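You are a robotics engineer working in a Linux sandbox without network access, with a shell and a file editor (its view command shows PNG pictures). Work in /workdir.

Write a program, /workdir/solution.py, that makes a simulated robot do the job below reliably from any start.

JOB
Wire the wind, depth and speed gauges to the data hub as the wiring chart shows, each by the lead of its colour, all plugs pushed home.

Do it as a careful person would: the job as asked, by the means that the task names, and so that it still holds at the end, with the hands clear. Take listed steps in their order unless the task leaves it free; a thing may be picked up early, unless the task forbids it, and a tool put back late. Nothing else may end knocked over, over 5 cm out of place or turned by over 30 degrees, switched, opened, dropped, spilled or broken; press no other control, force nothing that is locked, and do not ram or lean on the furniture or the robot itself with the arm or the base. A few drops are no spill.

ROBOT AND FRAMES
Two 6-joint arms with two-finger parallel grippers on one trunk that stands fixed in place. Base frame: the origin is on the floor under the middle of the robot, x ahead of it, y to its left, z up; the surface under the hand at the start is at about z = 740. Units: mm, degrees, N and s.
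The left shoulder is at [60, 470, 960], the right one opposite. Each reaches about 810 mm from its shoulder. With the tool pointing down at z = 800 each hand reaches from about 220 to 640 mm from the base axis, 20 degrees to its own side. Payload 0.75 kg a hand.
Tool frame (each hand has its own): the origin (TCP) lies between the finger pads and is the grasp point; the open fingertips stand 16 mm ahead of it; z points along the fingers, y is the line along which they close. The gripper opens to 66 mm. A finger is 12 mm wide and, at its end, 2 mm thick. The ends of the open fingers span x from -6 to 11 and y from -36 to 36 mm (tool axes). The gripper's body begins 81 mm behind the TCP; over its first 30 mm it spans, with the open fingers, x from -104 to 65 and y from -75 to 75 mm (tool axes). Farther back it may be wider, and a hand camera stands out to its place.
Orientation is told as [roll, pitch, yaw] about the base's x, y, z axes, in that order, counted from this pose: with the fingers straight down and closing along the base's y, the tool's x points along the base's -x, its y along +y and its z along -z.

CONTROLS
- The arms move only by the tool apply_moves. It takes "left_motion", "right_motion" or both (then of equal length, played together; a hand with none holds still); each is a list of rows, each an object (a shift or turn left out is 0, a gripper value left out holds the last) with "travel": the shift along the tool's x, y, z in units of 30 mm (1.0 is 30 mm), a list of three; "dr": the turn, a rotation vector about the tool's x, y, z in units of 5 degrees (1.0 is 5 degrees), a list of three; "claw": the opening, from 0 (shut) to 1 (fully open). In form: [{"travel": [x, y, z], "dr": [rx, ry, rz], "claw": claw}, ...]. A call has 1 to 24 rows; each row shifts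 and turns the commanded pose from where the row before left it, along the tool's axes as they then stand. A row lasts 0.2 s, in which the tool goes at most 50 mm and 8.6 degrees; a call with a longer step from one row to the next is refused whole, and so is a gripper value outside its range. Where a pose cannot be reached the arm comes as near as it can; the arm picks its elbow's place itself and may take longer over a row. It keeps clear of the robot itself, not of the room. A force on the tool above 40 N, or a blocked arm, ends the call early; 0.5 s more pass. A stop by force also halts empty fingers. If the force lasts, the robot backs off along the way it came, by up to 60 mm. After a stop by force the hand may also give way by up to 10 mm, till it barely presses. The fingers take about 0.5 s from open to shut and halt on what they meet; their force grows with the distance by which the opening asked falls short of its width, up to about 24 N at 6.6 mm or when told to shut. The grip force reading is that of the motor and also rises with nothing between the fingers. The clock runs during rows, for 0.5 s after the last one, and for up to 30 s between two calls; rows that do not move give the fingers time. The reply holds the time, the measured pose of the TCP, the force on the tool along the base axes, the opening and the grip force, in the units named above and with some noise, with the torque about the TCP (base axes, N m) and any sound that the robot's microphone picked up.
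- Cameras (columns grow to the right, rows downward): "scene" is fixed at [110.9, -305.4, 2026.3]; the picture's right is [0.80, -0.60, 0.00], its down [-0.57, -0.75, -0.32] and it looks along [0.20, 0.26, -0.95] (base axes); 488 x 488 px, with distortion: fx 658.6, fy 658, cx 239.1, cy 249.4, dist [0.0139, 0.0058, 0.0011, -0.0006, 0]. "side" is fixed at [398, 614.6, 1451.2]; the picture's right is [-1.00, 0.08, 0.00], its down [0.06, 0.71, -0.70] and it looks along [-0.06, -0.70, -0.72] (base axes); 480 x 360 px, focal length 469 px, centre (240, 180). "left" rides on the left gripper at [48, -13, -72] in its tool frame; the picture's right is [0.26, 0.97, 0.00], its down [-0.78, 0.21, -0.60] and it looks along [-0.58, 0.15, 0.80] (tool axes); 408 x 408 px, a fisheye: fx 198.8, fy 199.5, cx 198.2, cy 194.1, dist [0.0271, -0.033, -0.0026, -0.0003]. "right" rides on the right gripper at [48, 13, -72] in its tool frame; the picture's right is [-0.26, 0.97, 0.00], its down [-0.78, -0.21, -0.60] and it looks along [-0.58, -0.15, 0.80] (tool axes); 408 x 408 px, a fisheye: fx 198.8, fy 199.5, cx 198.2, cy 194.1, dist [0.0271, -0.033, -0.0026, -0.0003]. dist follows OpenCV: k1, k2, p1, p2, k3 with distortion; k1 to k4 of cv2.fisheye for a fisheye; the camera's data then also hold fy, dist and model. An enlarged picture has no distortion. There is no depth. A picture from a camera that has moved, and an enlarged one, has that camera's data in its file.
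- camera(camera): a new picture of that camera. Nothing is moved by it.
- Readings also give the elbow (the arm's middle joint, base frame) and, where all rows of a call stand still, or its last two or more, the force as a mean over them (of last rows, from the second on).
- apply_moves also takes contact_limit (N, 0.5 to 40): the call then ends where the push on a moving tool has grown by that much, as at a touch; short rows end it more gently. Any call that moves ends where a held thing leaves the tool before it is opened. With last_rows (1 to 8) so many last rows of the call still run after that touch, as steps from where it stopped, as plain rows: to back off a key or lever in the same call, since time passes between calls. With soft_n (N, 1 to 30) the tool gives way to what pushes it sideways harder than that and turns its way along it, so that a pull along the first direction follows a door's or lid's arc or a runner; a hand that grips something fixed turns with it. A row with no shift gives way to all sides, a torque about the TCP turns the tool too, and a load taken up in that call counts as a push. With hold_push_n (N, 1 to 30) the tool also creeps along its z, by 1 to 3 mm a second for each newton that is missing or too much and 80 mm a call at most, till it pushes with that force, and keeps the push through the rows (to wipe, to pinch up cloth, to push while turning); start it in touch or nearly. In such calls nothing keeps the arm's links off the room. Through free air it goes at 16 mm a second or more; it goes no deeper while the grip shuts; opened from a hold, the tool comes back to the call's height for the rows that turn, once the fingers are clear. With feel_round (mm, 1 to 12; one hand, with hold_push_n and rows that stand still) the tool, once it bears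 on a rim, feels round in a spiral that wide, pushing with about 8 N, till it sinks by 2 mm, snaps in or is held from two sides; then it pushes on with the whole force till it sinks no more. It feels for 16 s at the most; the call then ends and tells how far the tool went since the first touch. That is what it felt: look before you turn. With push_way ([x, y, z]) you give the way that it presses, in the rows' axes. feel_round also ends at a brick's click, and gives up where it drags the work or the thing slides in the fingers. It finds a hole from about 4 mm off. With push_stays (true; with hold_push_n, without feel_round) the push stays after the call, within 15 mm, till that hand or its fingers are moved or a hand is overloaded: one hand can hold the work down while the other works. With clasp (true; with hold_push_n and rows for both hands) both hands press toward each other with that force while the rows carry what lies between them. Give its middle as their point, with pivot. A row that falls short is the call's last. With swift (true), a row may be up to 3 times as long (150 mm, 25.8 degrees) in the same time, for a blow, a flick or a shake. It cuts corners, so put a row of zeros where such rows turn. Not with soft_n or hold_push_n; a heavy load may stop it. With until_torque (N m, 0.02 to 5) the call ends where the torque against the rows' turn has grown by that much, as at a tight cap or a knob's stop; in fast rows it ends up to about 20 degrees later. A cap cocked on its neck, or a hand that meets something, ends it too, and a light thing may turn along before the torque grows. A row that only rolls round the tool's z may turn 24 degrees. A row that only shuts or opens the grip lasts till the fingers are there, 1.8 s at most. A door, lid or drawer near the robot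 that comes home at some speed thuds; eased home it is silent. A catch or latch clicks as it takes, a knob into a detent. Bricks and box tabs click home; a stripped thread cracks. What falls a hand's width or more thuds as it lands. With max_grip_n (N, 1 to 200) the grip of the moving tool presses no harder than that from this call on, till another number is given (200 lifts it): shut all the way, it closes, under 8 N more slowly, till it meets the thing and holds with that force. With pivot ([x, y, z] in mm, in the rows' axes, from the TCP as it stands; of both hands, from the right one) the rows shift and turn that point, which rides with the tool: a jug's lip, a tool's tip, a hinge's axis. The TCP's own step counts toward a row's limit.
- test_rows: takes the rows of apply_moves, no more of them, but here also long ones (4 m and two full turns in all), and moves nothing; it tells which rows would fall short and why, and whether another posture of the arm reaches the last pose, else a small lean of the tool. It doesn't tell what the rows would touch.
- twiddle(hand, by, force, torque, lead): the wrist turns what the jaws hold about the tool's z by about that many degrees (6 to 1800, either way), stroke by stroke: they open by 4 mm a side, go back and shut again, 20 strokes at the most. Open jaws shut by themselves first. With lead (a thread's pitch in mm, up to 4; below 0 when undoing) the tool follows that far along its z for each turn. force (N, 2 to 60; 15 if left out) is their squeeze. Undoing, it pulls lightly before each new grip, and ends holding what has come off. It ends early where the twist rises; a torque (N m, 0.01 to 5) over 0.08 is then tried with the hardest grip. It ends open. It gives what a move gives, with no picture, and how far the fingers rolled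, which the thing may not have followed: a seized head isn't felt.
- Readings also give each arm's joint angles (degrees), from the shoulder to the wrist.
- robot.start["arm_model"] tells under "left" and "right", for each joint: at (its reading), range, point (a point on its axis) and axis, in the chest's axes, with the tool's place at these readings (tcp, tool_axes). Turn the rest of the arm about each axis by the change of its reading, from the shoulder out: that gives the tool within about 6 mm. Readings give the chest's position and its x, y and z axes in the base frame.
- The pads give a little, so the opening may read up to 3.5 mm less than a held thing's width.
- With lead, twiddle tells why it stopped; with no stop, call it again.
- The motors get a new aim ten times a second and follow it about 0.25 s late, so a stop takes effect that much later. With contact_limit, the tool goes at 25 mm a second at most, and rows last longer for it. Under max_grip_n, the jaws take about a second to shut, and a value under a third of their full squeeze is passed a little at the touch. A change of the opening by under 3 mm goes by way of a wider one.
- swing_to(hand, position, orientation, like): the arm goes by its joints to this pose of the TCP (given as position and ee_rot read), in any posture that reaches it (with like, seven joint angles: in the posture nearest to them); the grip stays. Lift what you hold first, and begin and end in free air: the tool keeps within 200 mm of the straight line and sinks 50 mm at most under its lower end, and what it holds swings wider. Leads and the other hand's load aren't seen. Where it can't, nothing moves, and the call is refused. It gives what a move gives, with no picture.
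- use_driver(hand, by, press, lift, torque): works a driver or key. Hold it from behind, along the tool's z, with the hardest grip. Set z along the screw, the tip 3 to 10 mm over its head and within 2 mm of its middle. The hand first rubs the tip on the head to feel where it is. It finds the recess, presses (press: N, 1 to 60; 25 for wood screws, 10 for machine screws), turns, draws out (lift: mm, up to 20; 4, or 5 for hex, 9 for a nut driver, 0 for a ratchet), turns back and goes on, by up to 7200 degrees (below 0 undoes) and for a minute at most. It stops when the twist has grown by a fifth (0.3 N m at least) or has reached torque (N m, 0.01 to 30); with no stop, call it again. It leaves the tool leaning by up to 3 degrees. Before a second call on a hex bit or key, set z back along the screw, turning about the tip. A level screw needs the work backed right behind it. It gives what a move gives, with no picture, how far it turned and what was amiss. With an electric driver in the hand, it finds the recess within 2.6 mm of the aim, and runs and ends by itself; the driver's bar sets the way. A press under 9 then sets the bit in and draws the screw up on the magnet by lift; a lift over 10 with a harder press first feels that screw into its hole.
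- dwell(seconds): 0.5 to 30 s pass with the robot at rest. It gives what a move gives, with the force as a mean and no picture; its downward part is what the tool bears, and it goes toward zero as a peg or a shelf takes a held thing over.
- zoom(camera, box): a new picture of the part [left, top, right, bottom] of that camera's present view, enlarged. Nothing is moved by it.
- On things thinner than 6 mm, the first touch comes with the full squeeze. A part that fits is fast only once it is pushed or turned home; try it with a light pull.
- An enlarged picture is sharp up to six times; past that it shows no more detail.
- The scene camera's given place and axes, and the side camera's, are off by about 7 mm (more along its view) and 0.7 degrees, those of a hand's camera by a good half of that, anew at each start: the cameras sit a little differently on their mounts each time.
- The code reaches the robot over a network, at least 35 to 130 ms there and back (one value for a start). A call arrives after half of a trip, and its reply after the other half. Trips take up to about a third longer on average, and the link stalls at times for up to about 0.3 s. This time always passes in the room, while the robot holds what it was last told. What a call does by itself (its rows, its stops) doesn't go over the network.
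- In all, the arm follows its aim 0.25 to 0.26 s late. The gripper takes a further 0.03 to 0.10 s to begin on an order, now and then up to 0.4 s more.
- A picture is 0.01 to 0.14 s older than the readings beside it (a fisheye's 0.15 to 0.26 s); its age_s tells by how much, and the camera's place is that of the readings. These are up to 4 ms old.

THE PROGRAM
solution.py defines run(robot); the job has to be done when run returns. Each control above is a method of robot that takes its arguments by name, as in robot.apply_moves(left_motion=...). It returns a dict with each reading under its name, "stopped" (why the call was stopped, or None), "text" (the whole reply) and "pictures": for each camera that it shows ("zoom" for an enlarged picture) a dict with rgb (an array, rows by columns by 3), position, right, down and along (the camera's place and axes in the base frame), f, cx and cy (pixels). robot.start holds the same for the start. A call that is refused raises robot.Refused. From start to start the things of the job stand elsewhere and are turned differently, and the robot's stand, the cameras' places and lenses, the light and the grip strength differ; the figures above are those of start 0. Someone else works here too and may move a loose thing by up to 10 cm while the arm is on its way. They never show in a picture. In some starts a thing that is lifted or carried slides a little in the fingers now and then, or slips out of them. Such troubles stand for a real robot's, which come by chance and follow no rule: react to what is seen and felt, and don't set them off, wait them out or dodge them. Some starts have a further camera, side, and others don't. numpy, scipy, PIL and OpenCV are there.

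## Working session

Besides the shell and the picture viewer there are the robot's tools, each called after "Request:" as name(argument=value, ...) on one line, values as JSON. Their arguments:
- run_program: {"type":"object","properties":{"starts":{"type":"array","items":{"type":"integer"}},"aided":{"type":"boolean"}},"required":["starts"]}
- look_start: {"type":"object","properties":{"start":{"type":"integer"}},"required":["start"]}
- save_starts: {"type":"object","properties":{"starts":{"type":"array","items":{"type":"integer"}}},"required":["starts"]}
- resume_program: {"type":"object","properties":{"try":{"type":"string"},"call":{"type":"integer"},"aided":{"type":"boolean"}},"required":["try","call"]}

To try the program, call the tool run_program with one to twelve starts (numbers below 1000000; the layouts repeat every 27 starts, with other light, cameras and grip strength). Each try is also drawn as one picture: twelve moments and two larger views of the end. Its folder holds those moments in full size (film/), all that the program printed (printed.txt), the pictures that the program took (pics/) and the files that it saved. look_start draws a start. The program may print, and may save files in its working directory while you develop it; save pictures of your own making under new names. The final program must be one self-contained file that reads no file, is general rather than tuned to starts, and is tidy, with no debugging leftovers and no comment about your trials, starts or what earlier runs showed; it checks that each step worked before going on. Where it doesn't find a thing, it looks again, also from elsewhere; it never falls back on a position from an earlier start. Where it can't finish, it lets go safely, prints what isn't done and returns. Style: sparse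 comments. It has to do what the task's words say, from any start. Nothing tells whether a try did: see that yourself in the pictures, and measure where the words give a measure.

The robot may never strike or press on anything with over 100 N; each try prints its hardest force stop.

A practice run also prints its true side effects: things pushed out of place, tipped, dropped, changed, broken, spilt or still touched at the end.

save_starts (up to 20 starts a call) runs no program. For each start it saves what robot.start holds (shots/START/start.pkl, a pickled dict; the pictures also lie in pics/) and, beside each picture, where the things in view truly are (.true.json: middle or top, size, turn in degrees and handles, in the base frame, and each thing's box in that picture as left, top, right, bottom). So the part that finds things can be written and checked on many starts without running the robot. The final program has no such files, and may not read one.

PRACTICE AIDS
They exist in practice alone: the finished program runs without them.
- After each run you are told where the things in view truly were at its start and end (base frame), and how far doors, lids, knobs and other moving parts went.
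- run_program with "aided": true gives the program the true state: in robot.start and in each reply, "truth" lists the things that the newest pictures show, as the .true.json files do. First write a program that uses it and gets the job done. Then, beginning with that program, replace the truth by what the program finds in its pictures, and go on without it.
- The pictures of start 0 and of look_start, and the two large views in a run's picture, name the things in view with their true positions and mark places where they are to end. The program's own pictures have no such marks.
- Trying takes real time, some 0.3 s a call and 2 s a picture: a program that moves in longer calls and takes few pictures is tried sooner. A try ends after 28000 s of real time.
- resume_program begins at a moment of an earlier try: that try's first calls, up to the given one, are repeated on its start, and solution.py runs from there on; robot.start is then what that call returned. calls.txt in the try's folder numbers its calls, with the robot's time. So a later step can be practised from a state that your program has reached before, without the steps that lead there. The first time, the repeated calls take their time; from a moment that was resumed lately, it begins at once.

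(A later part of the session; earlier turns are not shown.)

View /workdir/tmp/s0.png

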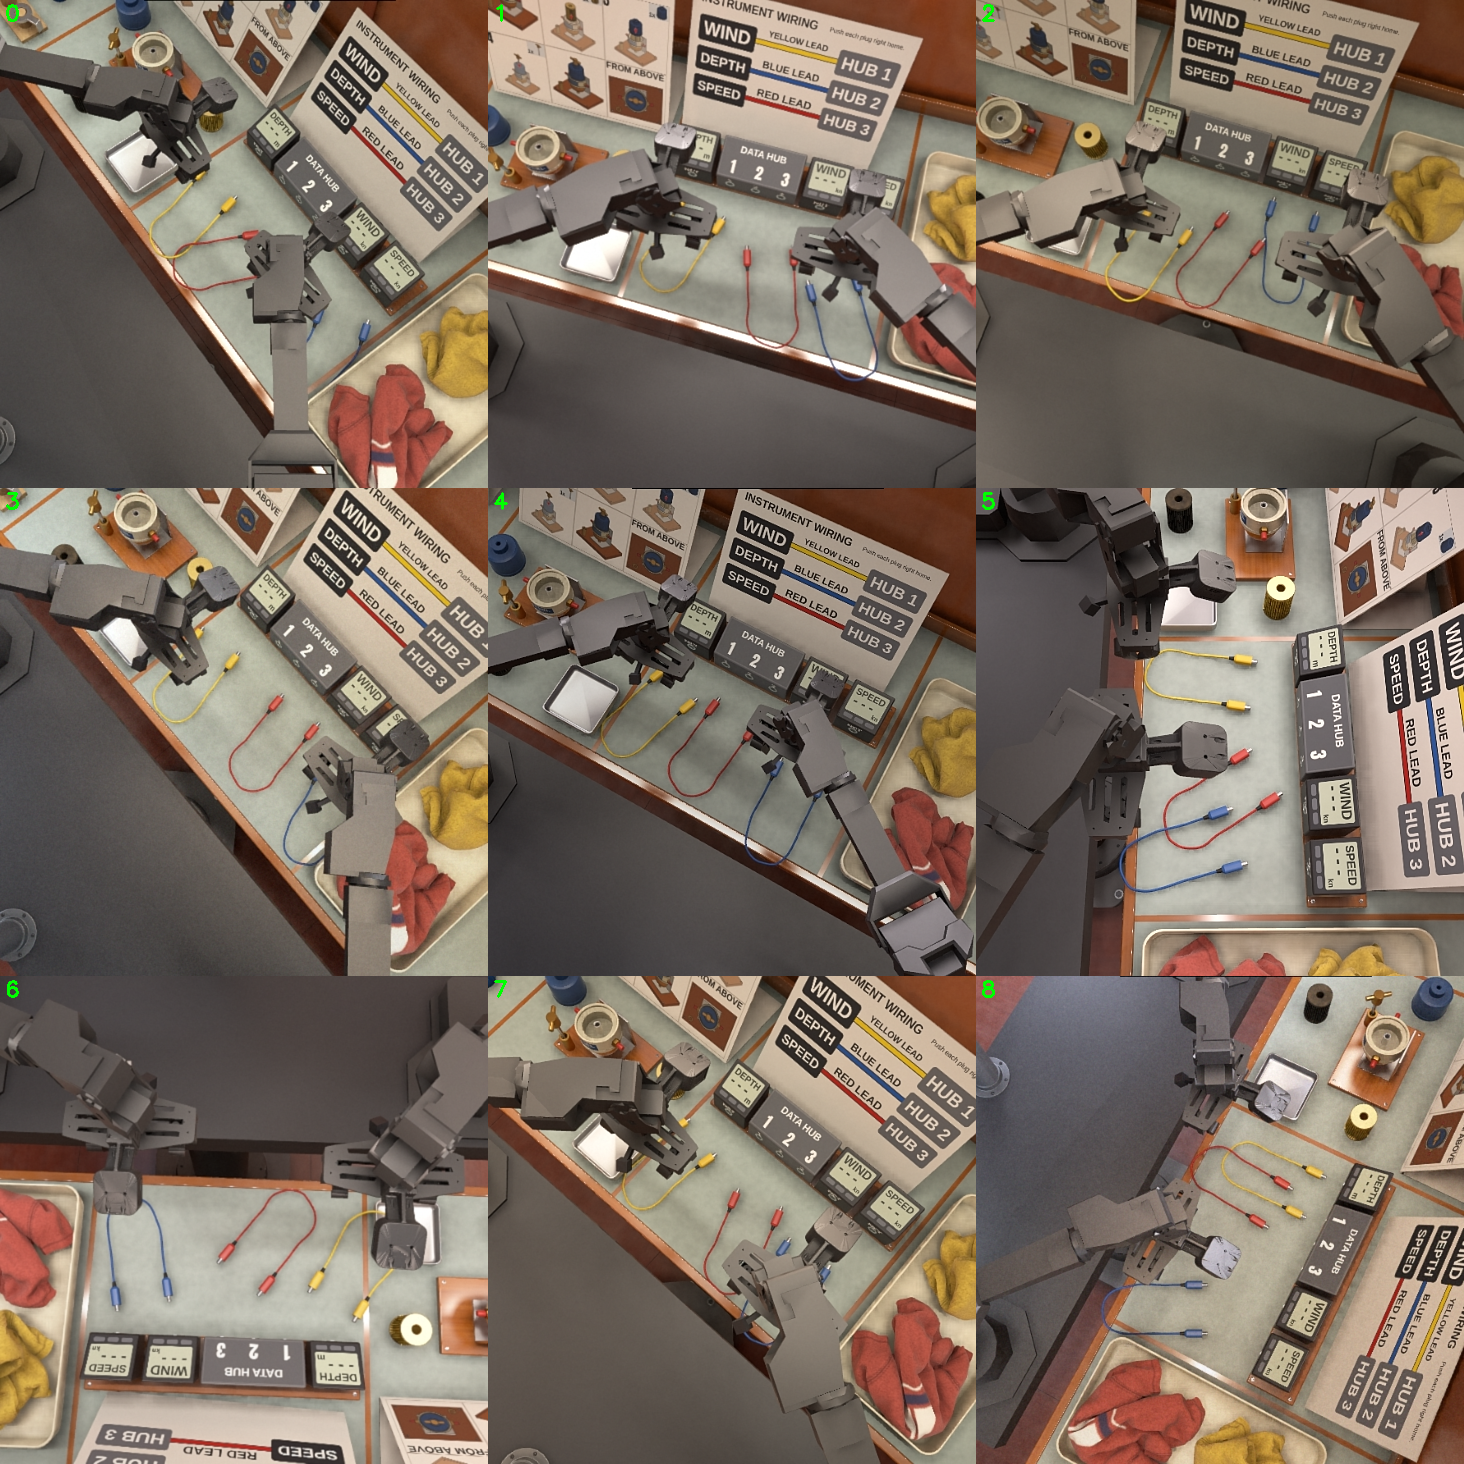

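View /workdir/tmp/s1.png

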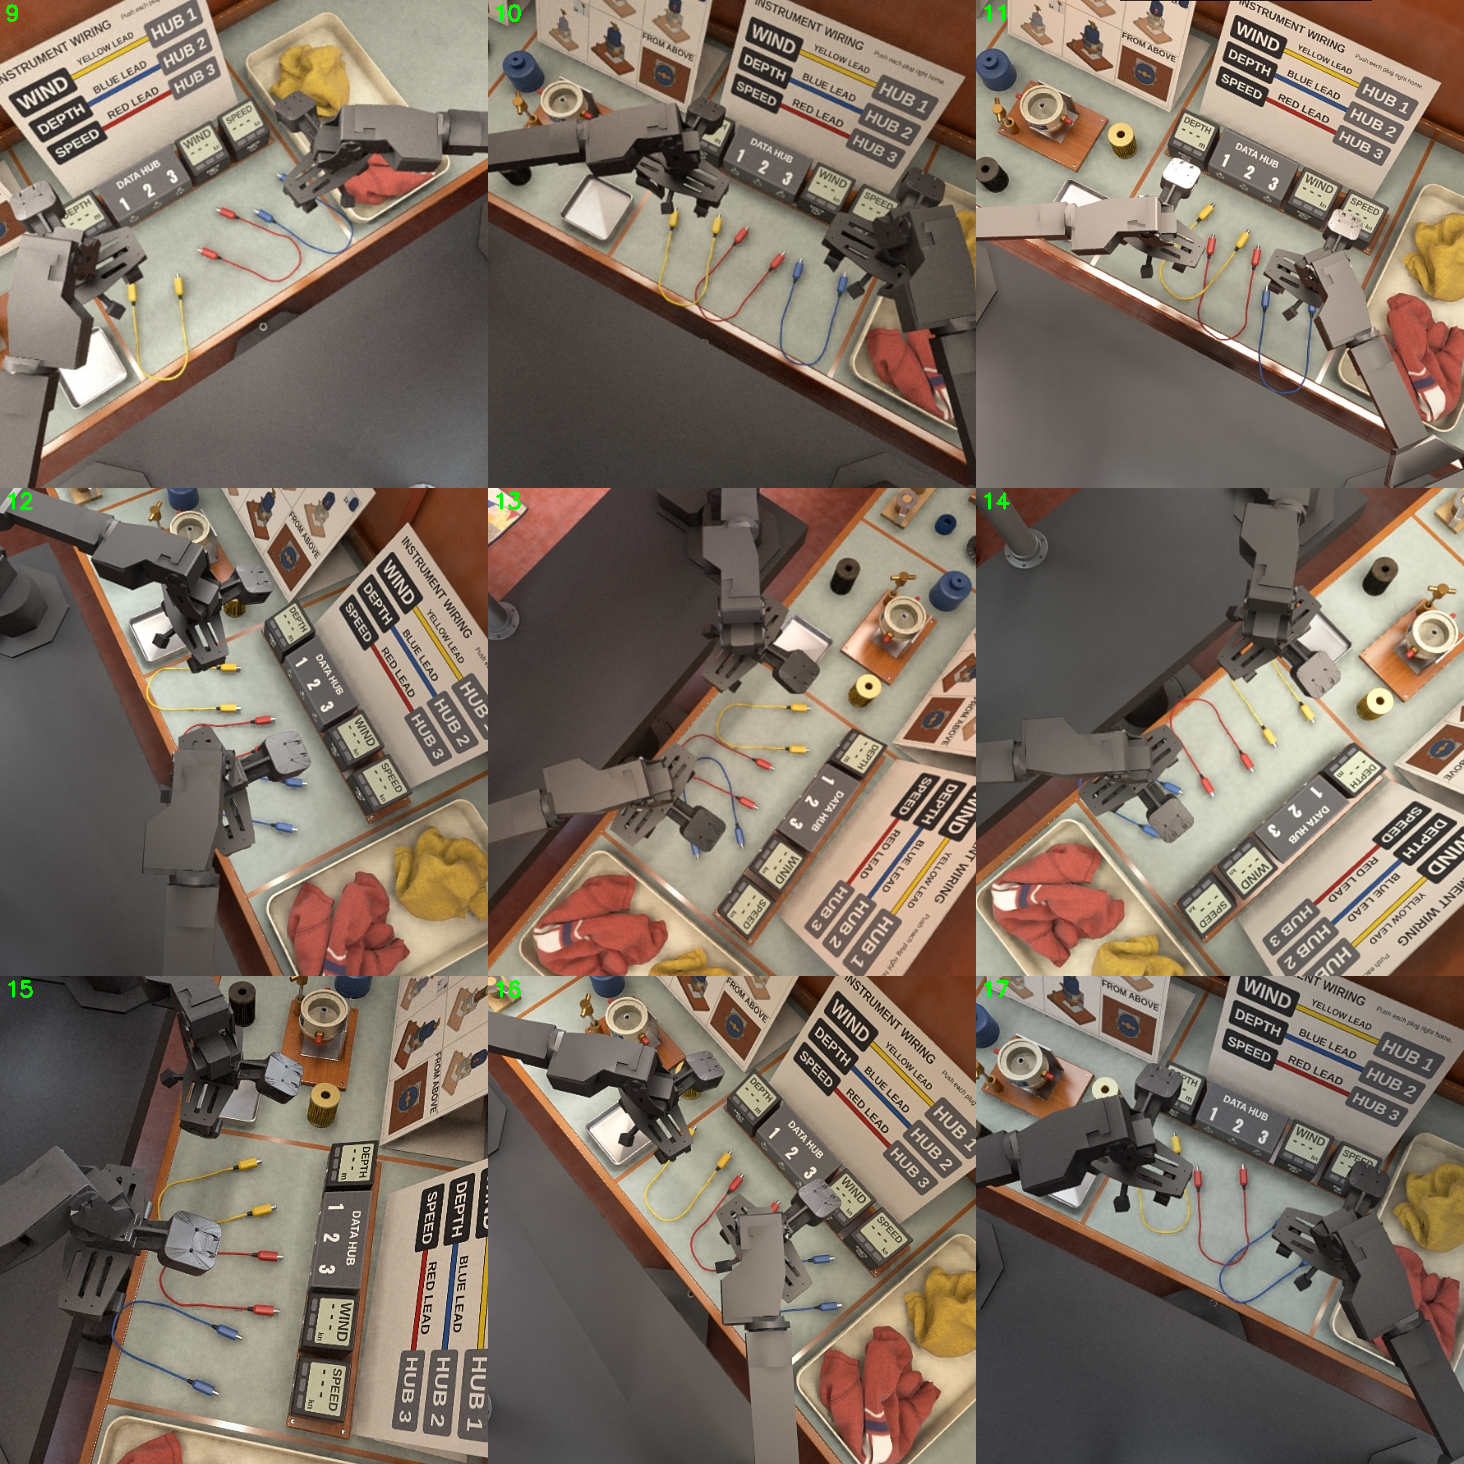

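View /workdir/tmp/s2.png

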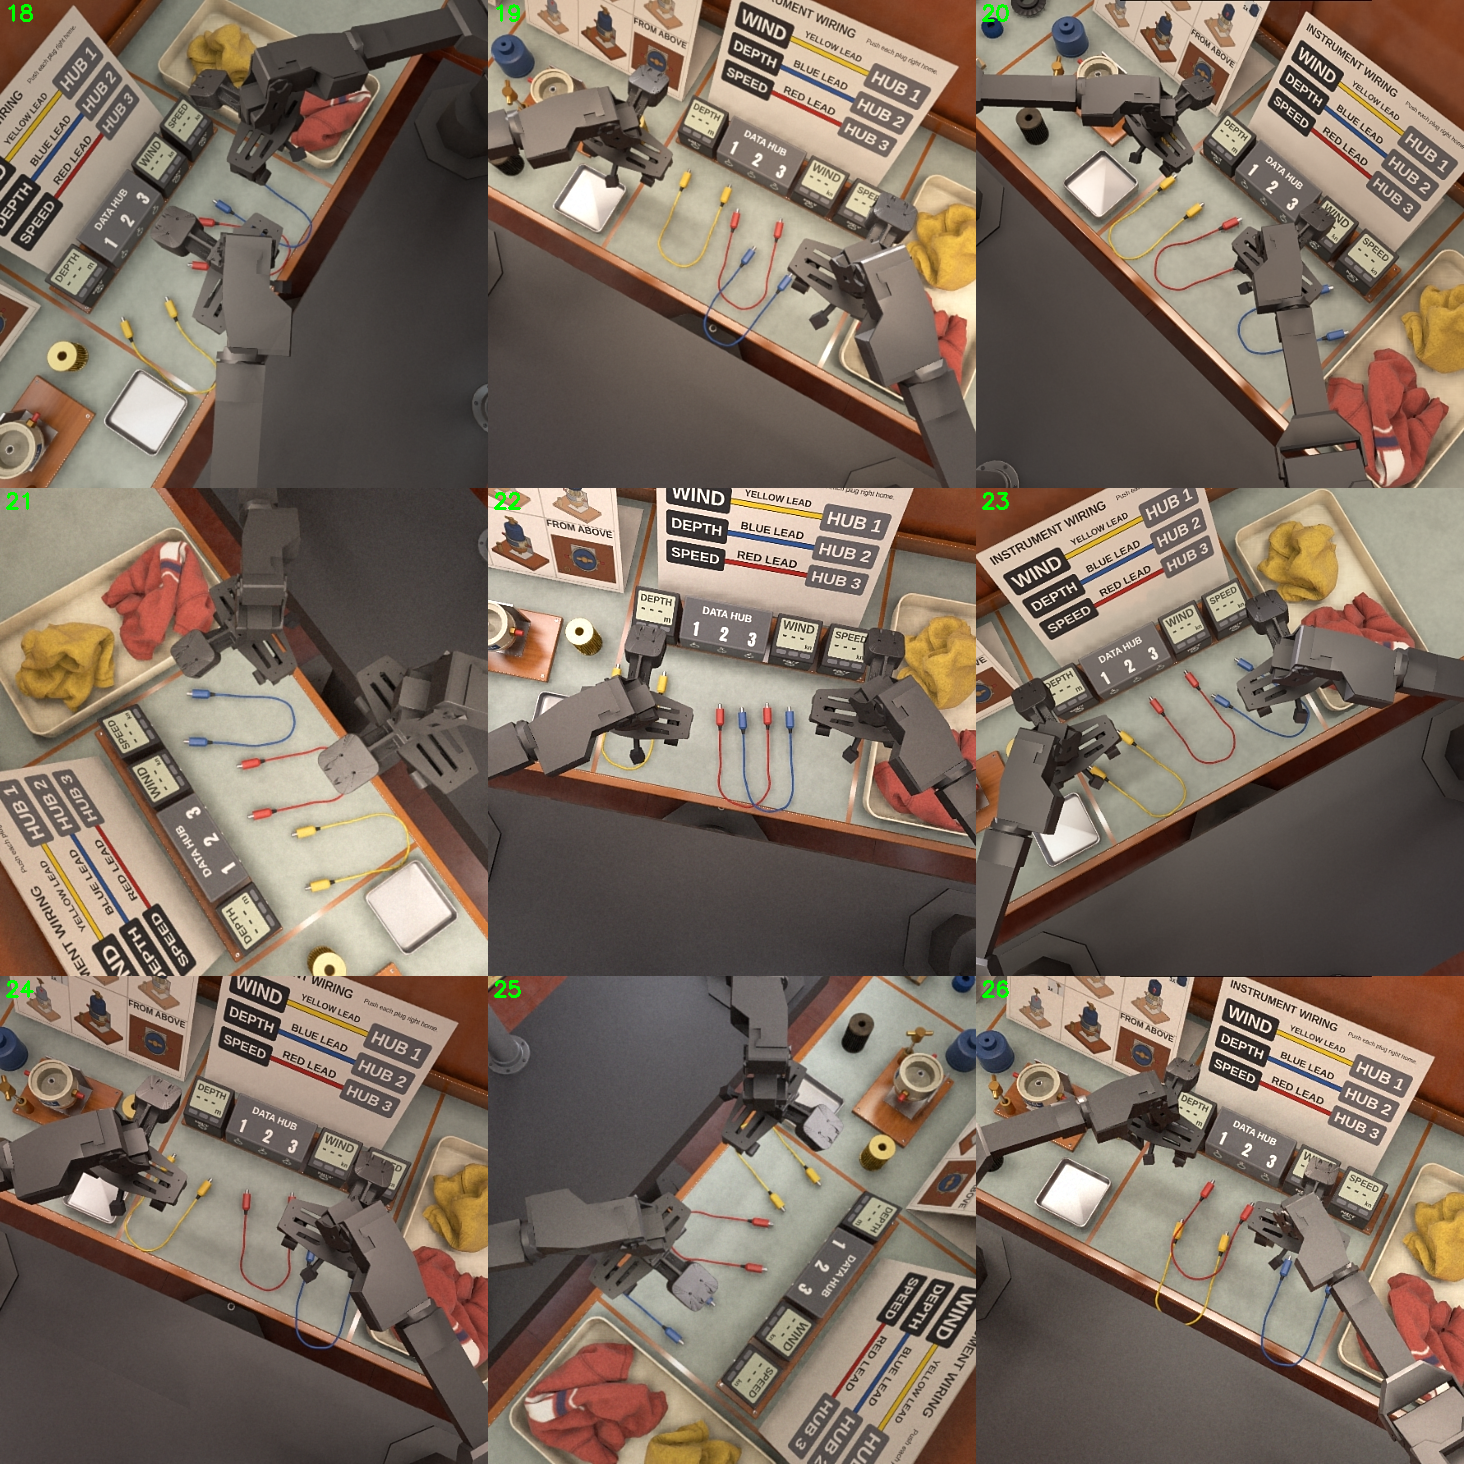

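View /workdir/tmp/d0.png

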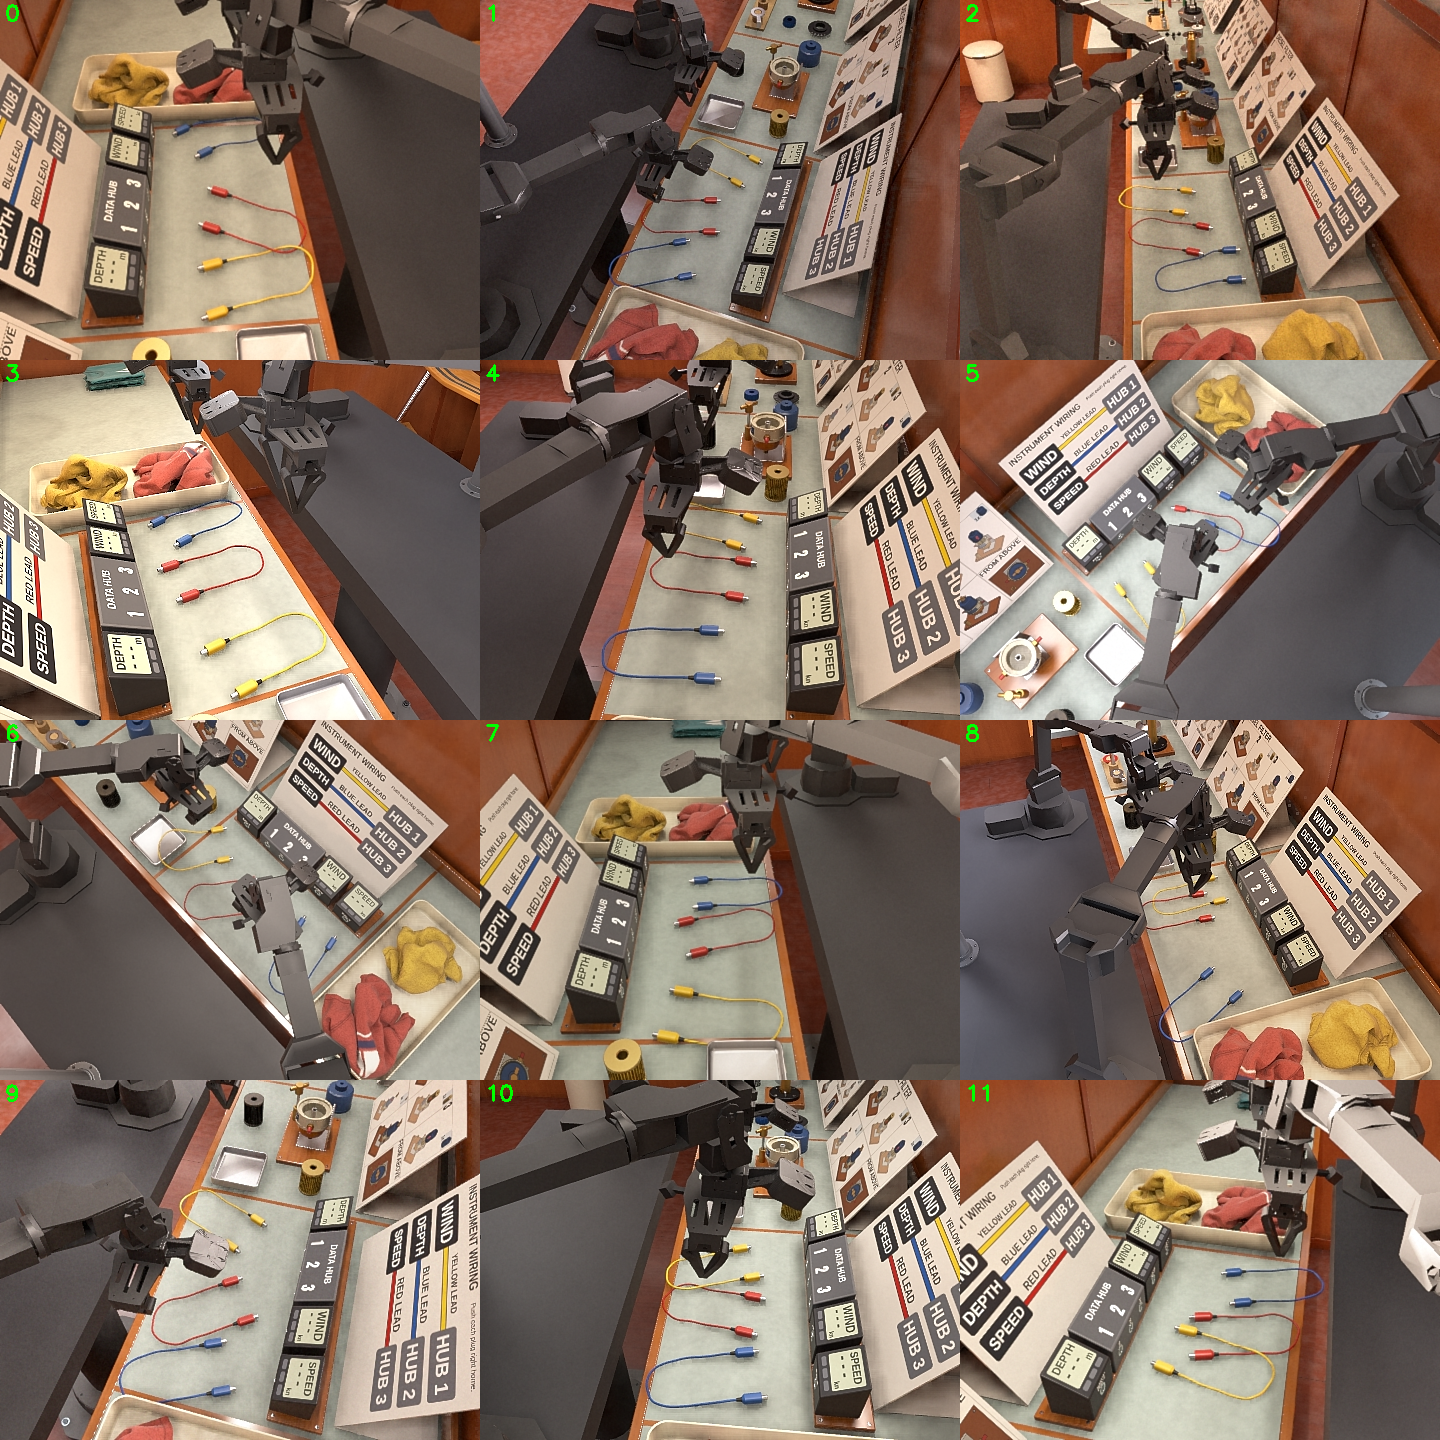

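```bash
cd /workdir; mkdir -p dev; cat > dev/base.py <<'E'
import time, pickle
import numpy as np, cv2
from scipy.spatial.transform import Rotation as Rot
R0 = np.diag([-1.0, 1.0, -1.0])
def rpy2R(rpy):
    return Rot.from_euler('xyz', rpy, degrees=True).as_matrix() @ R0
def R2rpy(R):
    return Rot.from_matrix(R @ R0.T).as_euler('xyz', degrees=True)
def pose(r, h):
    return np.array(r[h + '_position'], float), rpy2R(r[h + '_ee_rot'])
def rows_to(p0, Ra, p1, Rb, step=40, turn=7, claw=None, n=None):
    rv = Rot.from_matrix(Ra.T @ Rb).as_rotvec()
    if n is None:
        n = max(1, int(np.ceil(max(np.linalg.norm(p1 - p0) / step, np.degrees(np.linalg.norm(rv)) / turn))))
    rows = []
    for i in range(n):
        Ri = Ra @ Rot.from_rotvec(rv * i / n).as_matrix()
        row = {'travel': (Ri.T @ (p1 - p0) / n / 30).tolist(), 'dr': (np.degrees(rv) / n / 5).tolist()}
        if claw is not None: row['claw'] = claw
        rows.append(row)
    return rows
LOG = []
def keep(tag, r):
    LOG.append((tag, r))
    pickle.dump(LOG, open('log.pkl', 'wb'))
def brief(r, h):
    return ' '.join(f"{k[len(h)+1:]}={r[k]}" for k in r if k.startswith(h + '_') and 'elbow' not in k) + f" stopped={r['stopped']} t={r['time']}"
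E
cat > dev/e1.py <<'E'
def run(robot):
    r = robot.start
    print(r.get('truth'))
    h = 'right'
    p, R = pose(r, h)
    t0 = time.time()
    r = robot.apply_moves(right_motion=rows_to(p, R, np.array([400, -50, 860.]), rpy2R([0, 0, 0])))
    print(time.time() - t0, r['text'], list(r['pictures']), list(r)); keep('a', r)
    r = robot.apply_moves(right_motion=[{'travel': [0, 0, 0]}])
    print(brief(r, h))
    r = robot.apply_moves(right_motion=[{'travel': [0, 0, 0]}])
    print(brief(r, h))
    t0 = time.time()
    r = robot.camera(camera='right'); keep('b', r)
    print(time.time() - t0, r['text'], list(r['pictures']), list(r))
    t0 = time.time()
    r = robot.zoom(camera='right', box=[100, 150, 300, 350]); keep('c', r)
    print(time.time() - t0, r['text'], list(r['pictures']), {k: (v if k != 'rgb' else v.shape) for k, v in r['pictures']['zoom'].items()})
    print(r.get('truth'))
    r = robot.zoom(camera='right', box=[160, 200, 228, 268]); keep('d', r)
    print({k: (v if k != 'rgb' else v.shape) for k, v in r['pictures']['zoom'].items()})
    r = robot.zoom(camera='scene', box=[240, 100, 420, 320]); keep('e', r)
    print({k: (v if k != 'rgb' else v.shape) for k, v in r['pictures']['zoom'].items()})
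    r = robot.zoom(camera='scene', box=[260, 140, 340, 220]); keep('f', r)
    r = robot.zoom(camera='scene', box=[180, 160, 260, 240]); keep('g', r)
    r = robot.zoom(camera='side', box=[70, 90, 260, 340]); keep('h', r)
    r = robot.dwell(seconds=0.5)
    p, R = pose(r, h)
    r = robot.apply_moves(right_motion=rows_to(p, R, np.array([470, -30, 810.]), rpy2R([0, -30, 0])))
    print(brief(r, h)); keep('i', r)
    r = robot.zoom(camera='right', box=[100, 100, 300, 300]); keep('j', r)
    print(r.get('truth'))
    r = robot.zoom(camera='right', box=[160, 160, 240, 240]); keep('k', r)
    r = robot.zoom(camera='right', box=[0, 0, 408, 408]); keep('l', r)
    print({k: (v if k != 'rgb' else v.shape) for k, v in r['pictures']['zoom'].items()})
E
cat dev/base.py dev/e1.py > solution.py
```

```text
(no output)
```

Request:
run_program(starts=[0], aided=true)

```text
start 0: the program ran to its end; ended at 6 s after 15 calls; force stops 0; side effects: none; picture: runs/003_start0/film.png
truly, at the start (base frame, mm): yellow lead middle [297.0, 165.0, 744.0]; yellow plug middle [406.0, 237.0, 748.0], turned -74.0 degrees; yellow plug middle [409.0, 141.0, 748.0], turned -77.0 degrees; red lead middle [295.0, 62.0, 744.0]; red plug middle [407.0, 59.0, 748.0], turned -118.0 degrees; red plug middle [386.0, -33.0, 748.0], turned -118.0 degrees; blue lead middle [332.0, -235.0, 743.0]; blue plug middle [412.0, -157.0, 748.0], turned -58.0 degrees; blue plug middle [462.0, -238.0, 748.0], turned -58.0 degrees; scrap tray middle [320.0, 335.0, 752.0], turned -90.0 degrees; new filter element middle [500.0, 328.0, 776.0], turned -90.0 degrees; red t-shirt middle [365.0, -409.0, 767.0], its own corners (two of the hem, then the upper outer ends) [[393.0, -422.0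, 746.0], [404.0, -399.0, 746.0], [354.0, -317.0, 745.0], [458.0, -485.0, 745.0]], the middle of its top edge [351.0, -453.0, 745.0], 25% lying open; washing basket middle [488.0, -398.0, 765.0], turned -90.0 degrees; yellow t-shirt middle [593.0, -392.0, 778.0], its own corners (two of the hem, then the upper outer ends) [[610.0, -370.0, 745.0], [602.0, -421.0, 746.0], [630.0, -474.0, 745.0], [543.0, -344.0, 745.0]], the middle of its top edge [596.0, -421.0, 811.0], 18% lying open
truly, at the end (base frame, mm): yellow lead middle [297.0, 165.0, 744.0]; yellow plug middle [406.0, 237.0, 748.0], turned -74.0 degrees; yellow plug middle [409.0, 141.0, 748.0], turned -77.0 degrees; red lead middle [295.0, 62.0, 744.0]; red plug middle [407.0, 59.0, 748.0], turned -118.0 degrees; red plug middle [386.0, -33.0, 748.0], turned -118.0 degrees; blue lead middle [332.0, -235.0, 743.0]; blue plug middle [412.0, -157.0, 748.0], turned -58.0 degrees; blue plug middle [462.0, -238.0, 748.0], turned -58.0 degrees; wiring chart middle [728.0, 18.0, 873.0], turned -88.0 degrees; scrap tray middle [320.0, 335.0, 752.0], turned -90.0 degrees; new filter element middle [500.0, 328.0, 776.0], turned -90.0 degrees; washing basket middle [488.0, -398.0, 765.0], turned -90.0 degrees; yellow t-shirt middle [593.0, -392.0, 778.0], its own corners (two of the hem, then the upper outer ends) [[610.0, -370.0, 745.0], [602.0, -421.0, 746.0], [630.0, -474.0, 745.0], [543.0, -344.0, 745.0]], the middle of its top edge [596.0, -421.0, 811.0], 18% lying open; red t-shirt middle [365.0, -409.0, 767.0], its own corners (two of the hem, then the upper outer ends) [[393.0, -422.0, 746.0], [404.0, -399.0, 746.0], [354.0, -317.0, 745.0], [458.0, -485.0, 745.0]], the middle of its top edge [351.0, -453.0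, 745.0], 25% lying open
w': -77.0, 'tilt': 90, 'foot_top_z': [740.0, 756.0]}, {'name': 'red lead', 'centre': [295.0, 62.0, 744.0], 'corners': [[233.0, 55.0, 742.0], [364.0, -21.0, 748.0], [384.0, 71.0, 748.0], [262.0, 121.0, 743.0]], 'top_z': 748.0}, {'name': 'red plug', 'centre': [407.0, 59.0, 748.0], 'size': [16.0, 16.0, 55.0], 'yaw': -118.0, 'tilt': 90, 'foot_top_z': [740.0, 756.0]}, {'name': 'red plug', 'centre': [386.0, -33.0, 748.0], 'size': [16.0, 16.0, 55.0], 'yaw': -118.0, 'tilt': 90, 'foot_top_z': [740.0, 756.0]}, {'name': 'blue lead', 'centre': [332.0, -235.0, 743.0], 'corners': [[261.0, -218.0, 742.0], [287.0, -274.0, 742.0], [441.0, -252.0, 748.0], [390.0, -170.0, 748.0]], 'top_z': 748.0}, {'name': 'blue plug', 'centre': [412.0, -157.0, 748.0], 'size': [16.0, 16.0, 55.0], 'yaw': -58.0, 'tilt': 90, 'foot_top_z': [740.0, 756.0]}, {'name': 'blue plug', 'centre': [462.0, -238.0, 748.0], 'size': [16.0, 16.0, 55.0], 'yaw': -58.0, 'tilt': 90, 'foot_top_z': [740.0, 756.0]}, {'name': 'wiring chart', 'centre': [728.0, 18.0, 873.0], 'size': [420.0, 178.0, 265.0], 'yaw': -88.0, 'tilt': 0, 'foot_top_z': [740.0, 1005.0]}, {'name': 'scrap tray', 'centre': [320.0, 335.0, 752.0], 'size': [120.0, 120.0, 25.0], 'yaw': -90.0, 'tilt': 0, 'foot_top_z': [740.0, 765.0]}, {'name': 'new filter element', 'centre': [500.0, 328.0, 776.0], 'size': [54.0, 54.0, 72.0], 'yaw': -90.0, 'tilt': 0, 'foot_top_z': [740.0, 812.0]}, {'name': 'washing basket', 'centre': [488.0, -398.0, 765.0], 'size': [244.0, 456.0, 50.0], 'yaw': -90.0, 'tilt': 0, 'foot_top_z': [740.0, 790.0]}, {'name': 'yellow t-shirt', 'centre': [593.0, -392.0, 778.0], 'corners': [[492.0, -389.0, 782.0], [635.0, -494.0, 745.0], [701.0, -397.0, 746.0], [544.0, -308.0, 748.0]], 'top_z': 859.0, 'own_corners': [[610.0, -370.0, 745.0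], [602.0, -421.0, 746.0], [630.0, -474.0, 745.0], [543.0, -344.0, 745.0]], 'lies_open': 0.18, 'neck': [596.0, -421.0, 811.0]}, {'name': 'red t-shirt', 'centre': [365.0, -409.0, 767.0], 'corners': [[275.0, -486.0, 754.0], [471.0, -480.0, 755.0], [481.0, -330.0, 748.0], [317.0, -308.0, 750.0]], 'top_z': 815.0, 'own_corners': [[393.0, -422.0, 746.0], [404.0, -399.0, 746.0], [354.0, -317.0, 745.0], [458.0, -485.0, 745.0]], 'lies_open': 0.25, 'neck': [351.0, -453.0, 745.0]}]
{'position': array([395.6, -17.6, 852.1]), 'right': array([0.2242, 0.9646, 0.1388]), 'down': array([ 0.3672, -0.2156,  0.9048]), 'along': array([ 0.9027, -0.1519, -0.4026]), 'f': 95.1, 'cx': 203.8, 'cy': 203.8, 'age_s': 0.235, 'rgb': (408, 408, 3)}
```

```bash
cd /workdir; ls -R runs/003_start0 | head -60; cat runs/003_start0/calls.txt | cut -c1-300; grep -v "^\[{'name" runs/003_start0/printed.txt | cut -c1-900
```

```text
runs/003_start0:
calls.txt
film
film.png
log.pkl
pics
printed.txt
solution.py

runs/003_start0/film:
00_0s.png
01_0s.png
02_0s.png
03_6s.png
04_6s.png
05_6s.png
06_6s.png
07_6s.png
08_6s.png
09_6s.png
10_6s.png
11_6s.png

runs/003_start0/pics:
000_left.json
000_left.png
000_right.json
000_right.png
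000_scene.json
000_scene.png
000_side.json
000_side.png
004_right.json
004_right.png
005_zoom.json
005_zoom.png
006_zoom.json
006_zoom.png
007_zoom.json
007_zoom.png
008_zoom.json
008_zoom.png
009_zoom.json
009_zoom.png
010_zoom.json
010_zoom.png
014_zoom.json
014_zoom.png
015_zoom.json
015_zoom.png
016_zoom.json
016_zoom.png
1 1.6 s apply_moves
2 2.3 s apply_moves
3 3.1 s apply_moves
4 3.2 s camera
5 3.2 s zoom
6 3.3 s zoom
7 3.4 s zoom
8 3.4 s zoom
9 3.5 s zoom
10 3.5 s zoom
11 4.6 s dwell
12 6.2 s apply_moves
13 6.2 s zoom
14 6.3 s zoom
15 6.3 s zoom
1.3516674041748047 time: 1.6
left_position: [318.3, 151.9, 1045.8]
left_ee_rot: [0.6, 0.6, -0.1]
left_ft_force: [-0.9, 1.1, -0.2]
left_torque: [-0.04, -0.06, 0.01]
left_gripper_width: 65.9
left_finger_force: 0.0
left_joint angles: [50.8, 10.4, 0.0, 79.4, 0.1, 91.1, 50.6]
left_elbow: [131.0, 383.1, 1244.0]
right_position: [396.8, -49.0, 862.7]
right_ee_rot: [-0.2, 0.3, 0.1]
right_ft_force: [-7.0, -9.2, -0.1]
right_torque: [-0.12, 0.0, -0.01]
right_gripper_width: 65.9
right_finger_force: 0.1
right_joint angles: [51.3, 43.5, 0.0, 60.8, 0.1, 76.1, 51.1]
right_elbow: [216.0, -274.8, 1136.2]
right joints allow a turn about the tool's z of: [120.0, -220.0]
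chest position: [0.1, 0.0, 959.9]
chest axes: [[1.0, 0.0, 0.0], [0.0, 1.0, 0.0], [0.0, 0.0, 1.0]] [] ['stopped', 'text', 'time', 'left_position', 'left_ee_rot', 'left_ft_force', 'left_torque', 'left_gripper_width', 'left_finger_force', 'left_joint angles', 'left_elbow', 'right_position', 'right_ee_rot', 'right_ft_force', 'right_torque', 'right_gripper_width', 'right_finger_force', 'right_joint angles', 'right_elbow', "right joints allow a turn about the tool's z of", 'chest position', 'chest axes', 'truth', 'pictures']
position=[397.3, -48.1, 862.9] ee_rot=[-0.1, 0.2, 0.1] ft_force=[-7.6, -10.4, 0.5] mean force=[-7.34, -9.16, 0.21] torque=[-0.1, 0.0, 0.0] gripper_width=65.9 finger_force=0.0 joint angles=[51.3, 43.7, 0.0, 60.5, 0.1, 76.1, 51.1] stopped=None t=2.3
position=[397.4, -48.0, 862.9] ee_rot=[-0.1, 0.2, 0.1] ft_force=[-6.0, -8.5, 1.0] mean force=[-7.32, -8.77, 0.62] torque=[-0.06, 0.01, 0.01] gripper_width=65.9 finger_force=0.1 joint angles=[51.3, 43.7, 0.0, 60.5, 0.1, 76.1, 51.1] stopped=None t=3.1
1.1364336013793945 taken ['right'] ['stopped', 'text', 'taken', 'truth', 'pictures']
0.9664456844329834 1.41 times; it has an f, cx and cy of its own ['zoom'] {'position': array([348.6, -36.3, 935.2]), 'right': array([ 0.2541,  0.9672, -0.0025]), 'down': array([ 0.7772, -0.2027,  0.5958]), 'along': array([ 0.5757, -0.1533, -0.8032]), 'f': 279.7, 'cx': 199.0, 'cy': 78.8, 'age_s': 0.214, 'rgb': (408, 408, 3)}
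{'position': array([348.6, -36.3, 935.2]), 'right': array([ 0.2541,  0.9672, -0.0024]), 'down': array([ 0.7772, -0.2027,  0.5958]), 'along': array([ 0.5757, -0.1533, -0.8032]), 'f': 1126.9, 'cx': 229.6, 'cy': -33.7, 'age_s': 0.217, 'rgb': (408, 408, 3)}
{'position': array([ 110.9, -305.4, 2026.3]), 'right': array([ 0.7981, -0.6025,  0.    ]), 'down': array([-0.5699, -0.7549, -0.3246]), 'along': array([ 0.1956,  0.259 , -0.9459]), 'f': 1460.2, 'cx': 42.4, 'cy': 331.4, 'age_s': 0.109, 'rgb': (488, 488, 3)}
position=[474.1, -29.4, 813.9] ee_rot=[0.6, -30.1, -0.7] ft_force=[0.9, 1.6, 3.9] torque=[-0.06, 0.13, -0.08] gripper_width=65.9 finger_force=0.1 joint angles=[54.4, 49.4, 0.0, 64.8, -31.2, 51.3, 71.6] stopped=None t=6.2
{'position': array([395.6, -17.6, 852.1]), 'right': array([0.2242, 0.9646, 0.1388]), 'down': array([ 0.3672, -0.2156,  0.9048]), 'along': array([ 0.9027, -0.1519, -0.4026]), 'f': 95.1, 'cx': 203.8, 'cy': 203.8, 'age_s': 0.235, 'rgb': (408, 408, 3)}
```

```bash
cd /workdir; cat > dev/sheet.py <<'E'
import sys,cv2,numpy as np,os
def sheet(ims,cols,out,labels=None):
    H=max(i.shape[0] for i in ims);W=max(i.shape[1] for i in ims)
    rows=(len(ims)+cols-1)//cols
    S=np.zeros((rows*H,cols*W,3),np.uint8)
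    for k,im in enumerate(ims):
        im=im.copy()
        if labels: cv2.putText(im,str(labels[k]),(4,16),0,0.5,(0,255,0),1,cv2.LINE_AA)
        S[k//cols*H:k//cols*H+im.shape[0],k%cols*W:k%cols*W+im.shape[1]]=im
    cv2.imwrite(out,S)
if __name__=='__main__':
    out,cols,*fs=sys.argv[1:]
    sheet([cv2.imread(f) for f in fs],int(cols),out,[os.path.basename(f)[:-4] for f in fs])
E
python3 dev/sheet.py tmp/a.png 3 runs/003_start0/pics/00[4-9]*.png runs/003_start0/pics/01*.png
```

```text
(no output)
```

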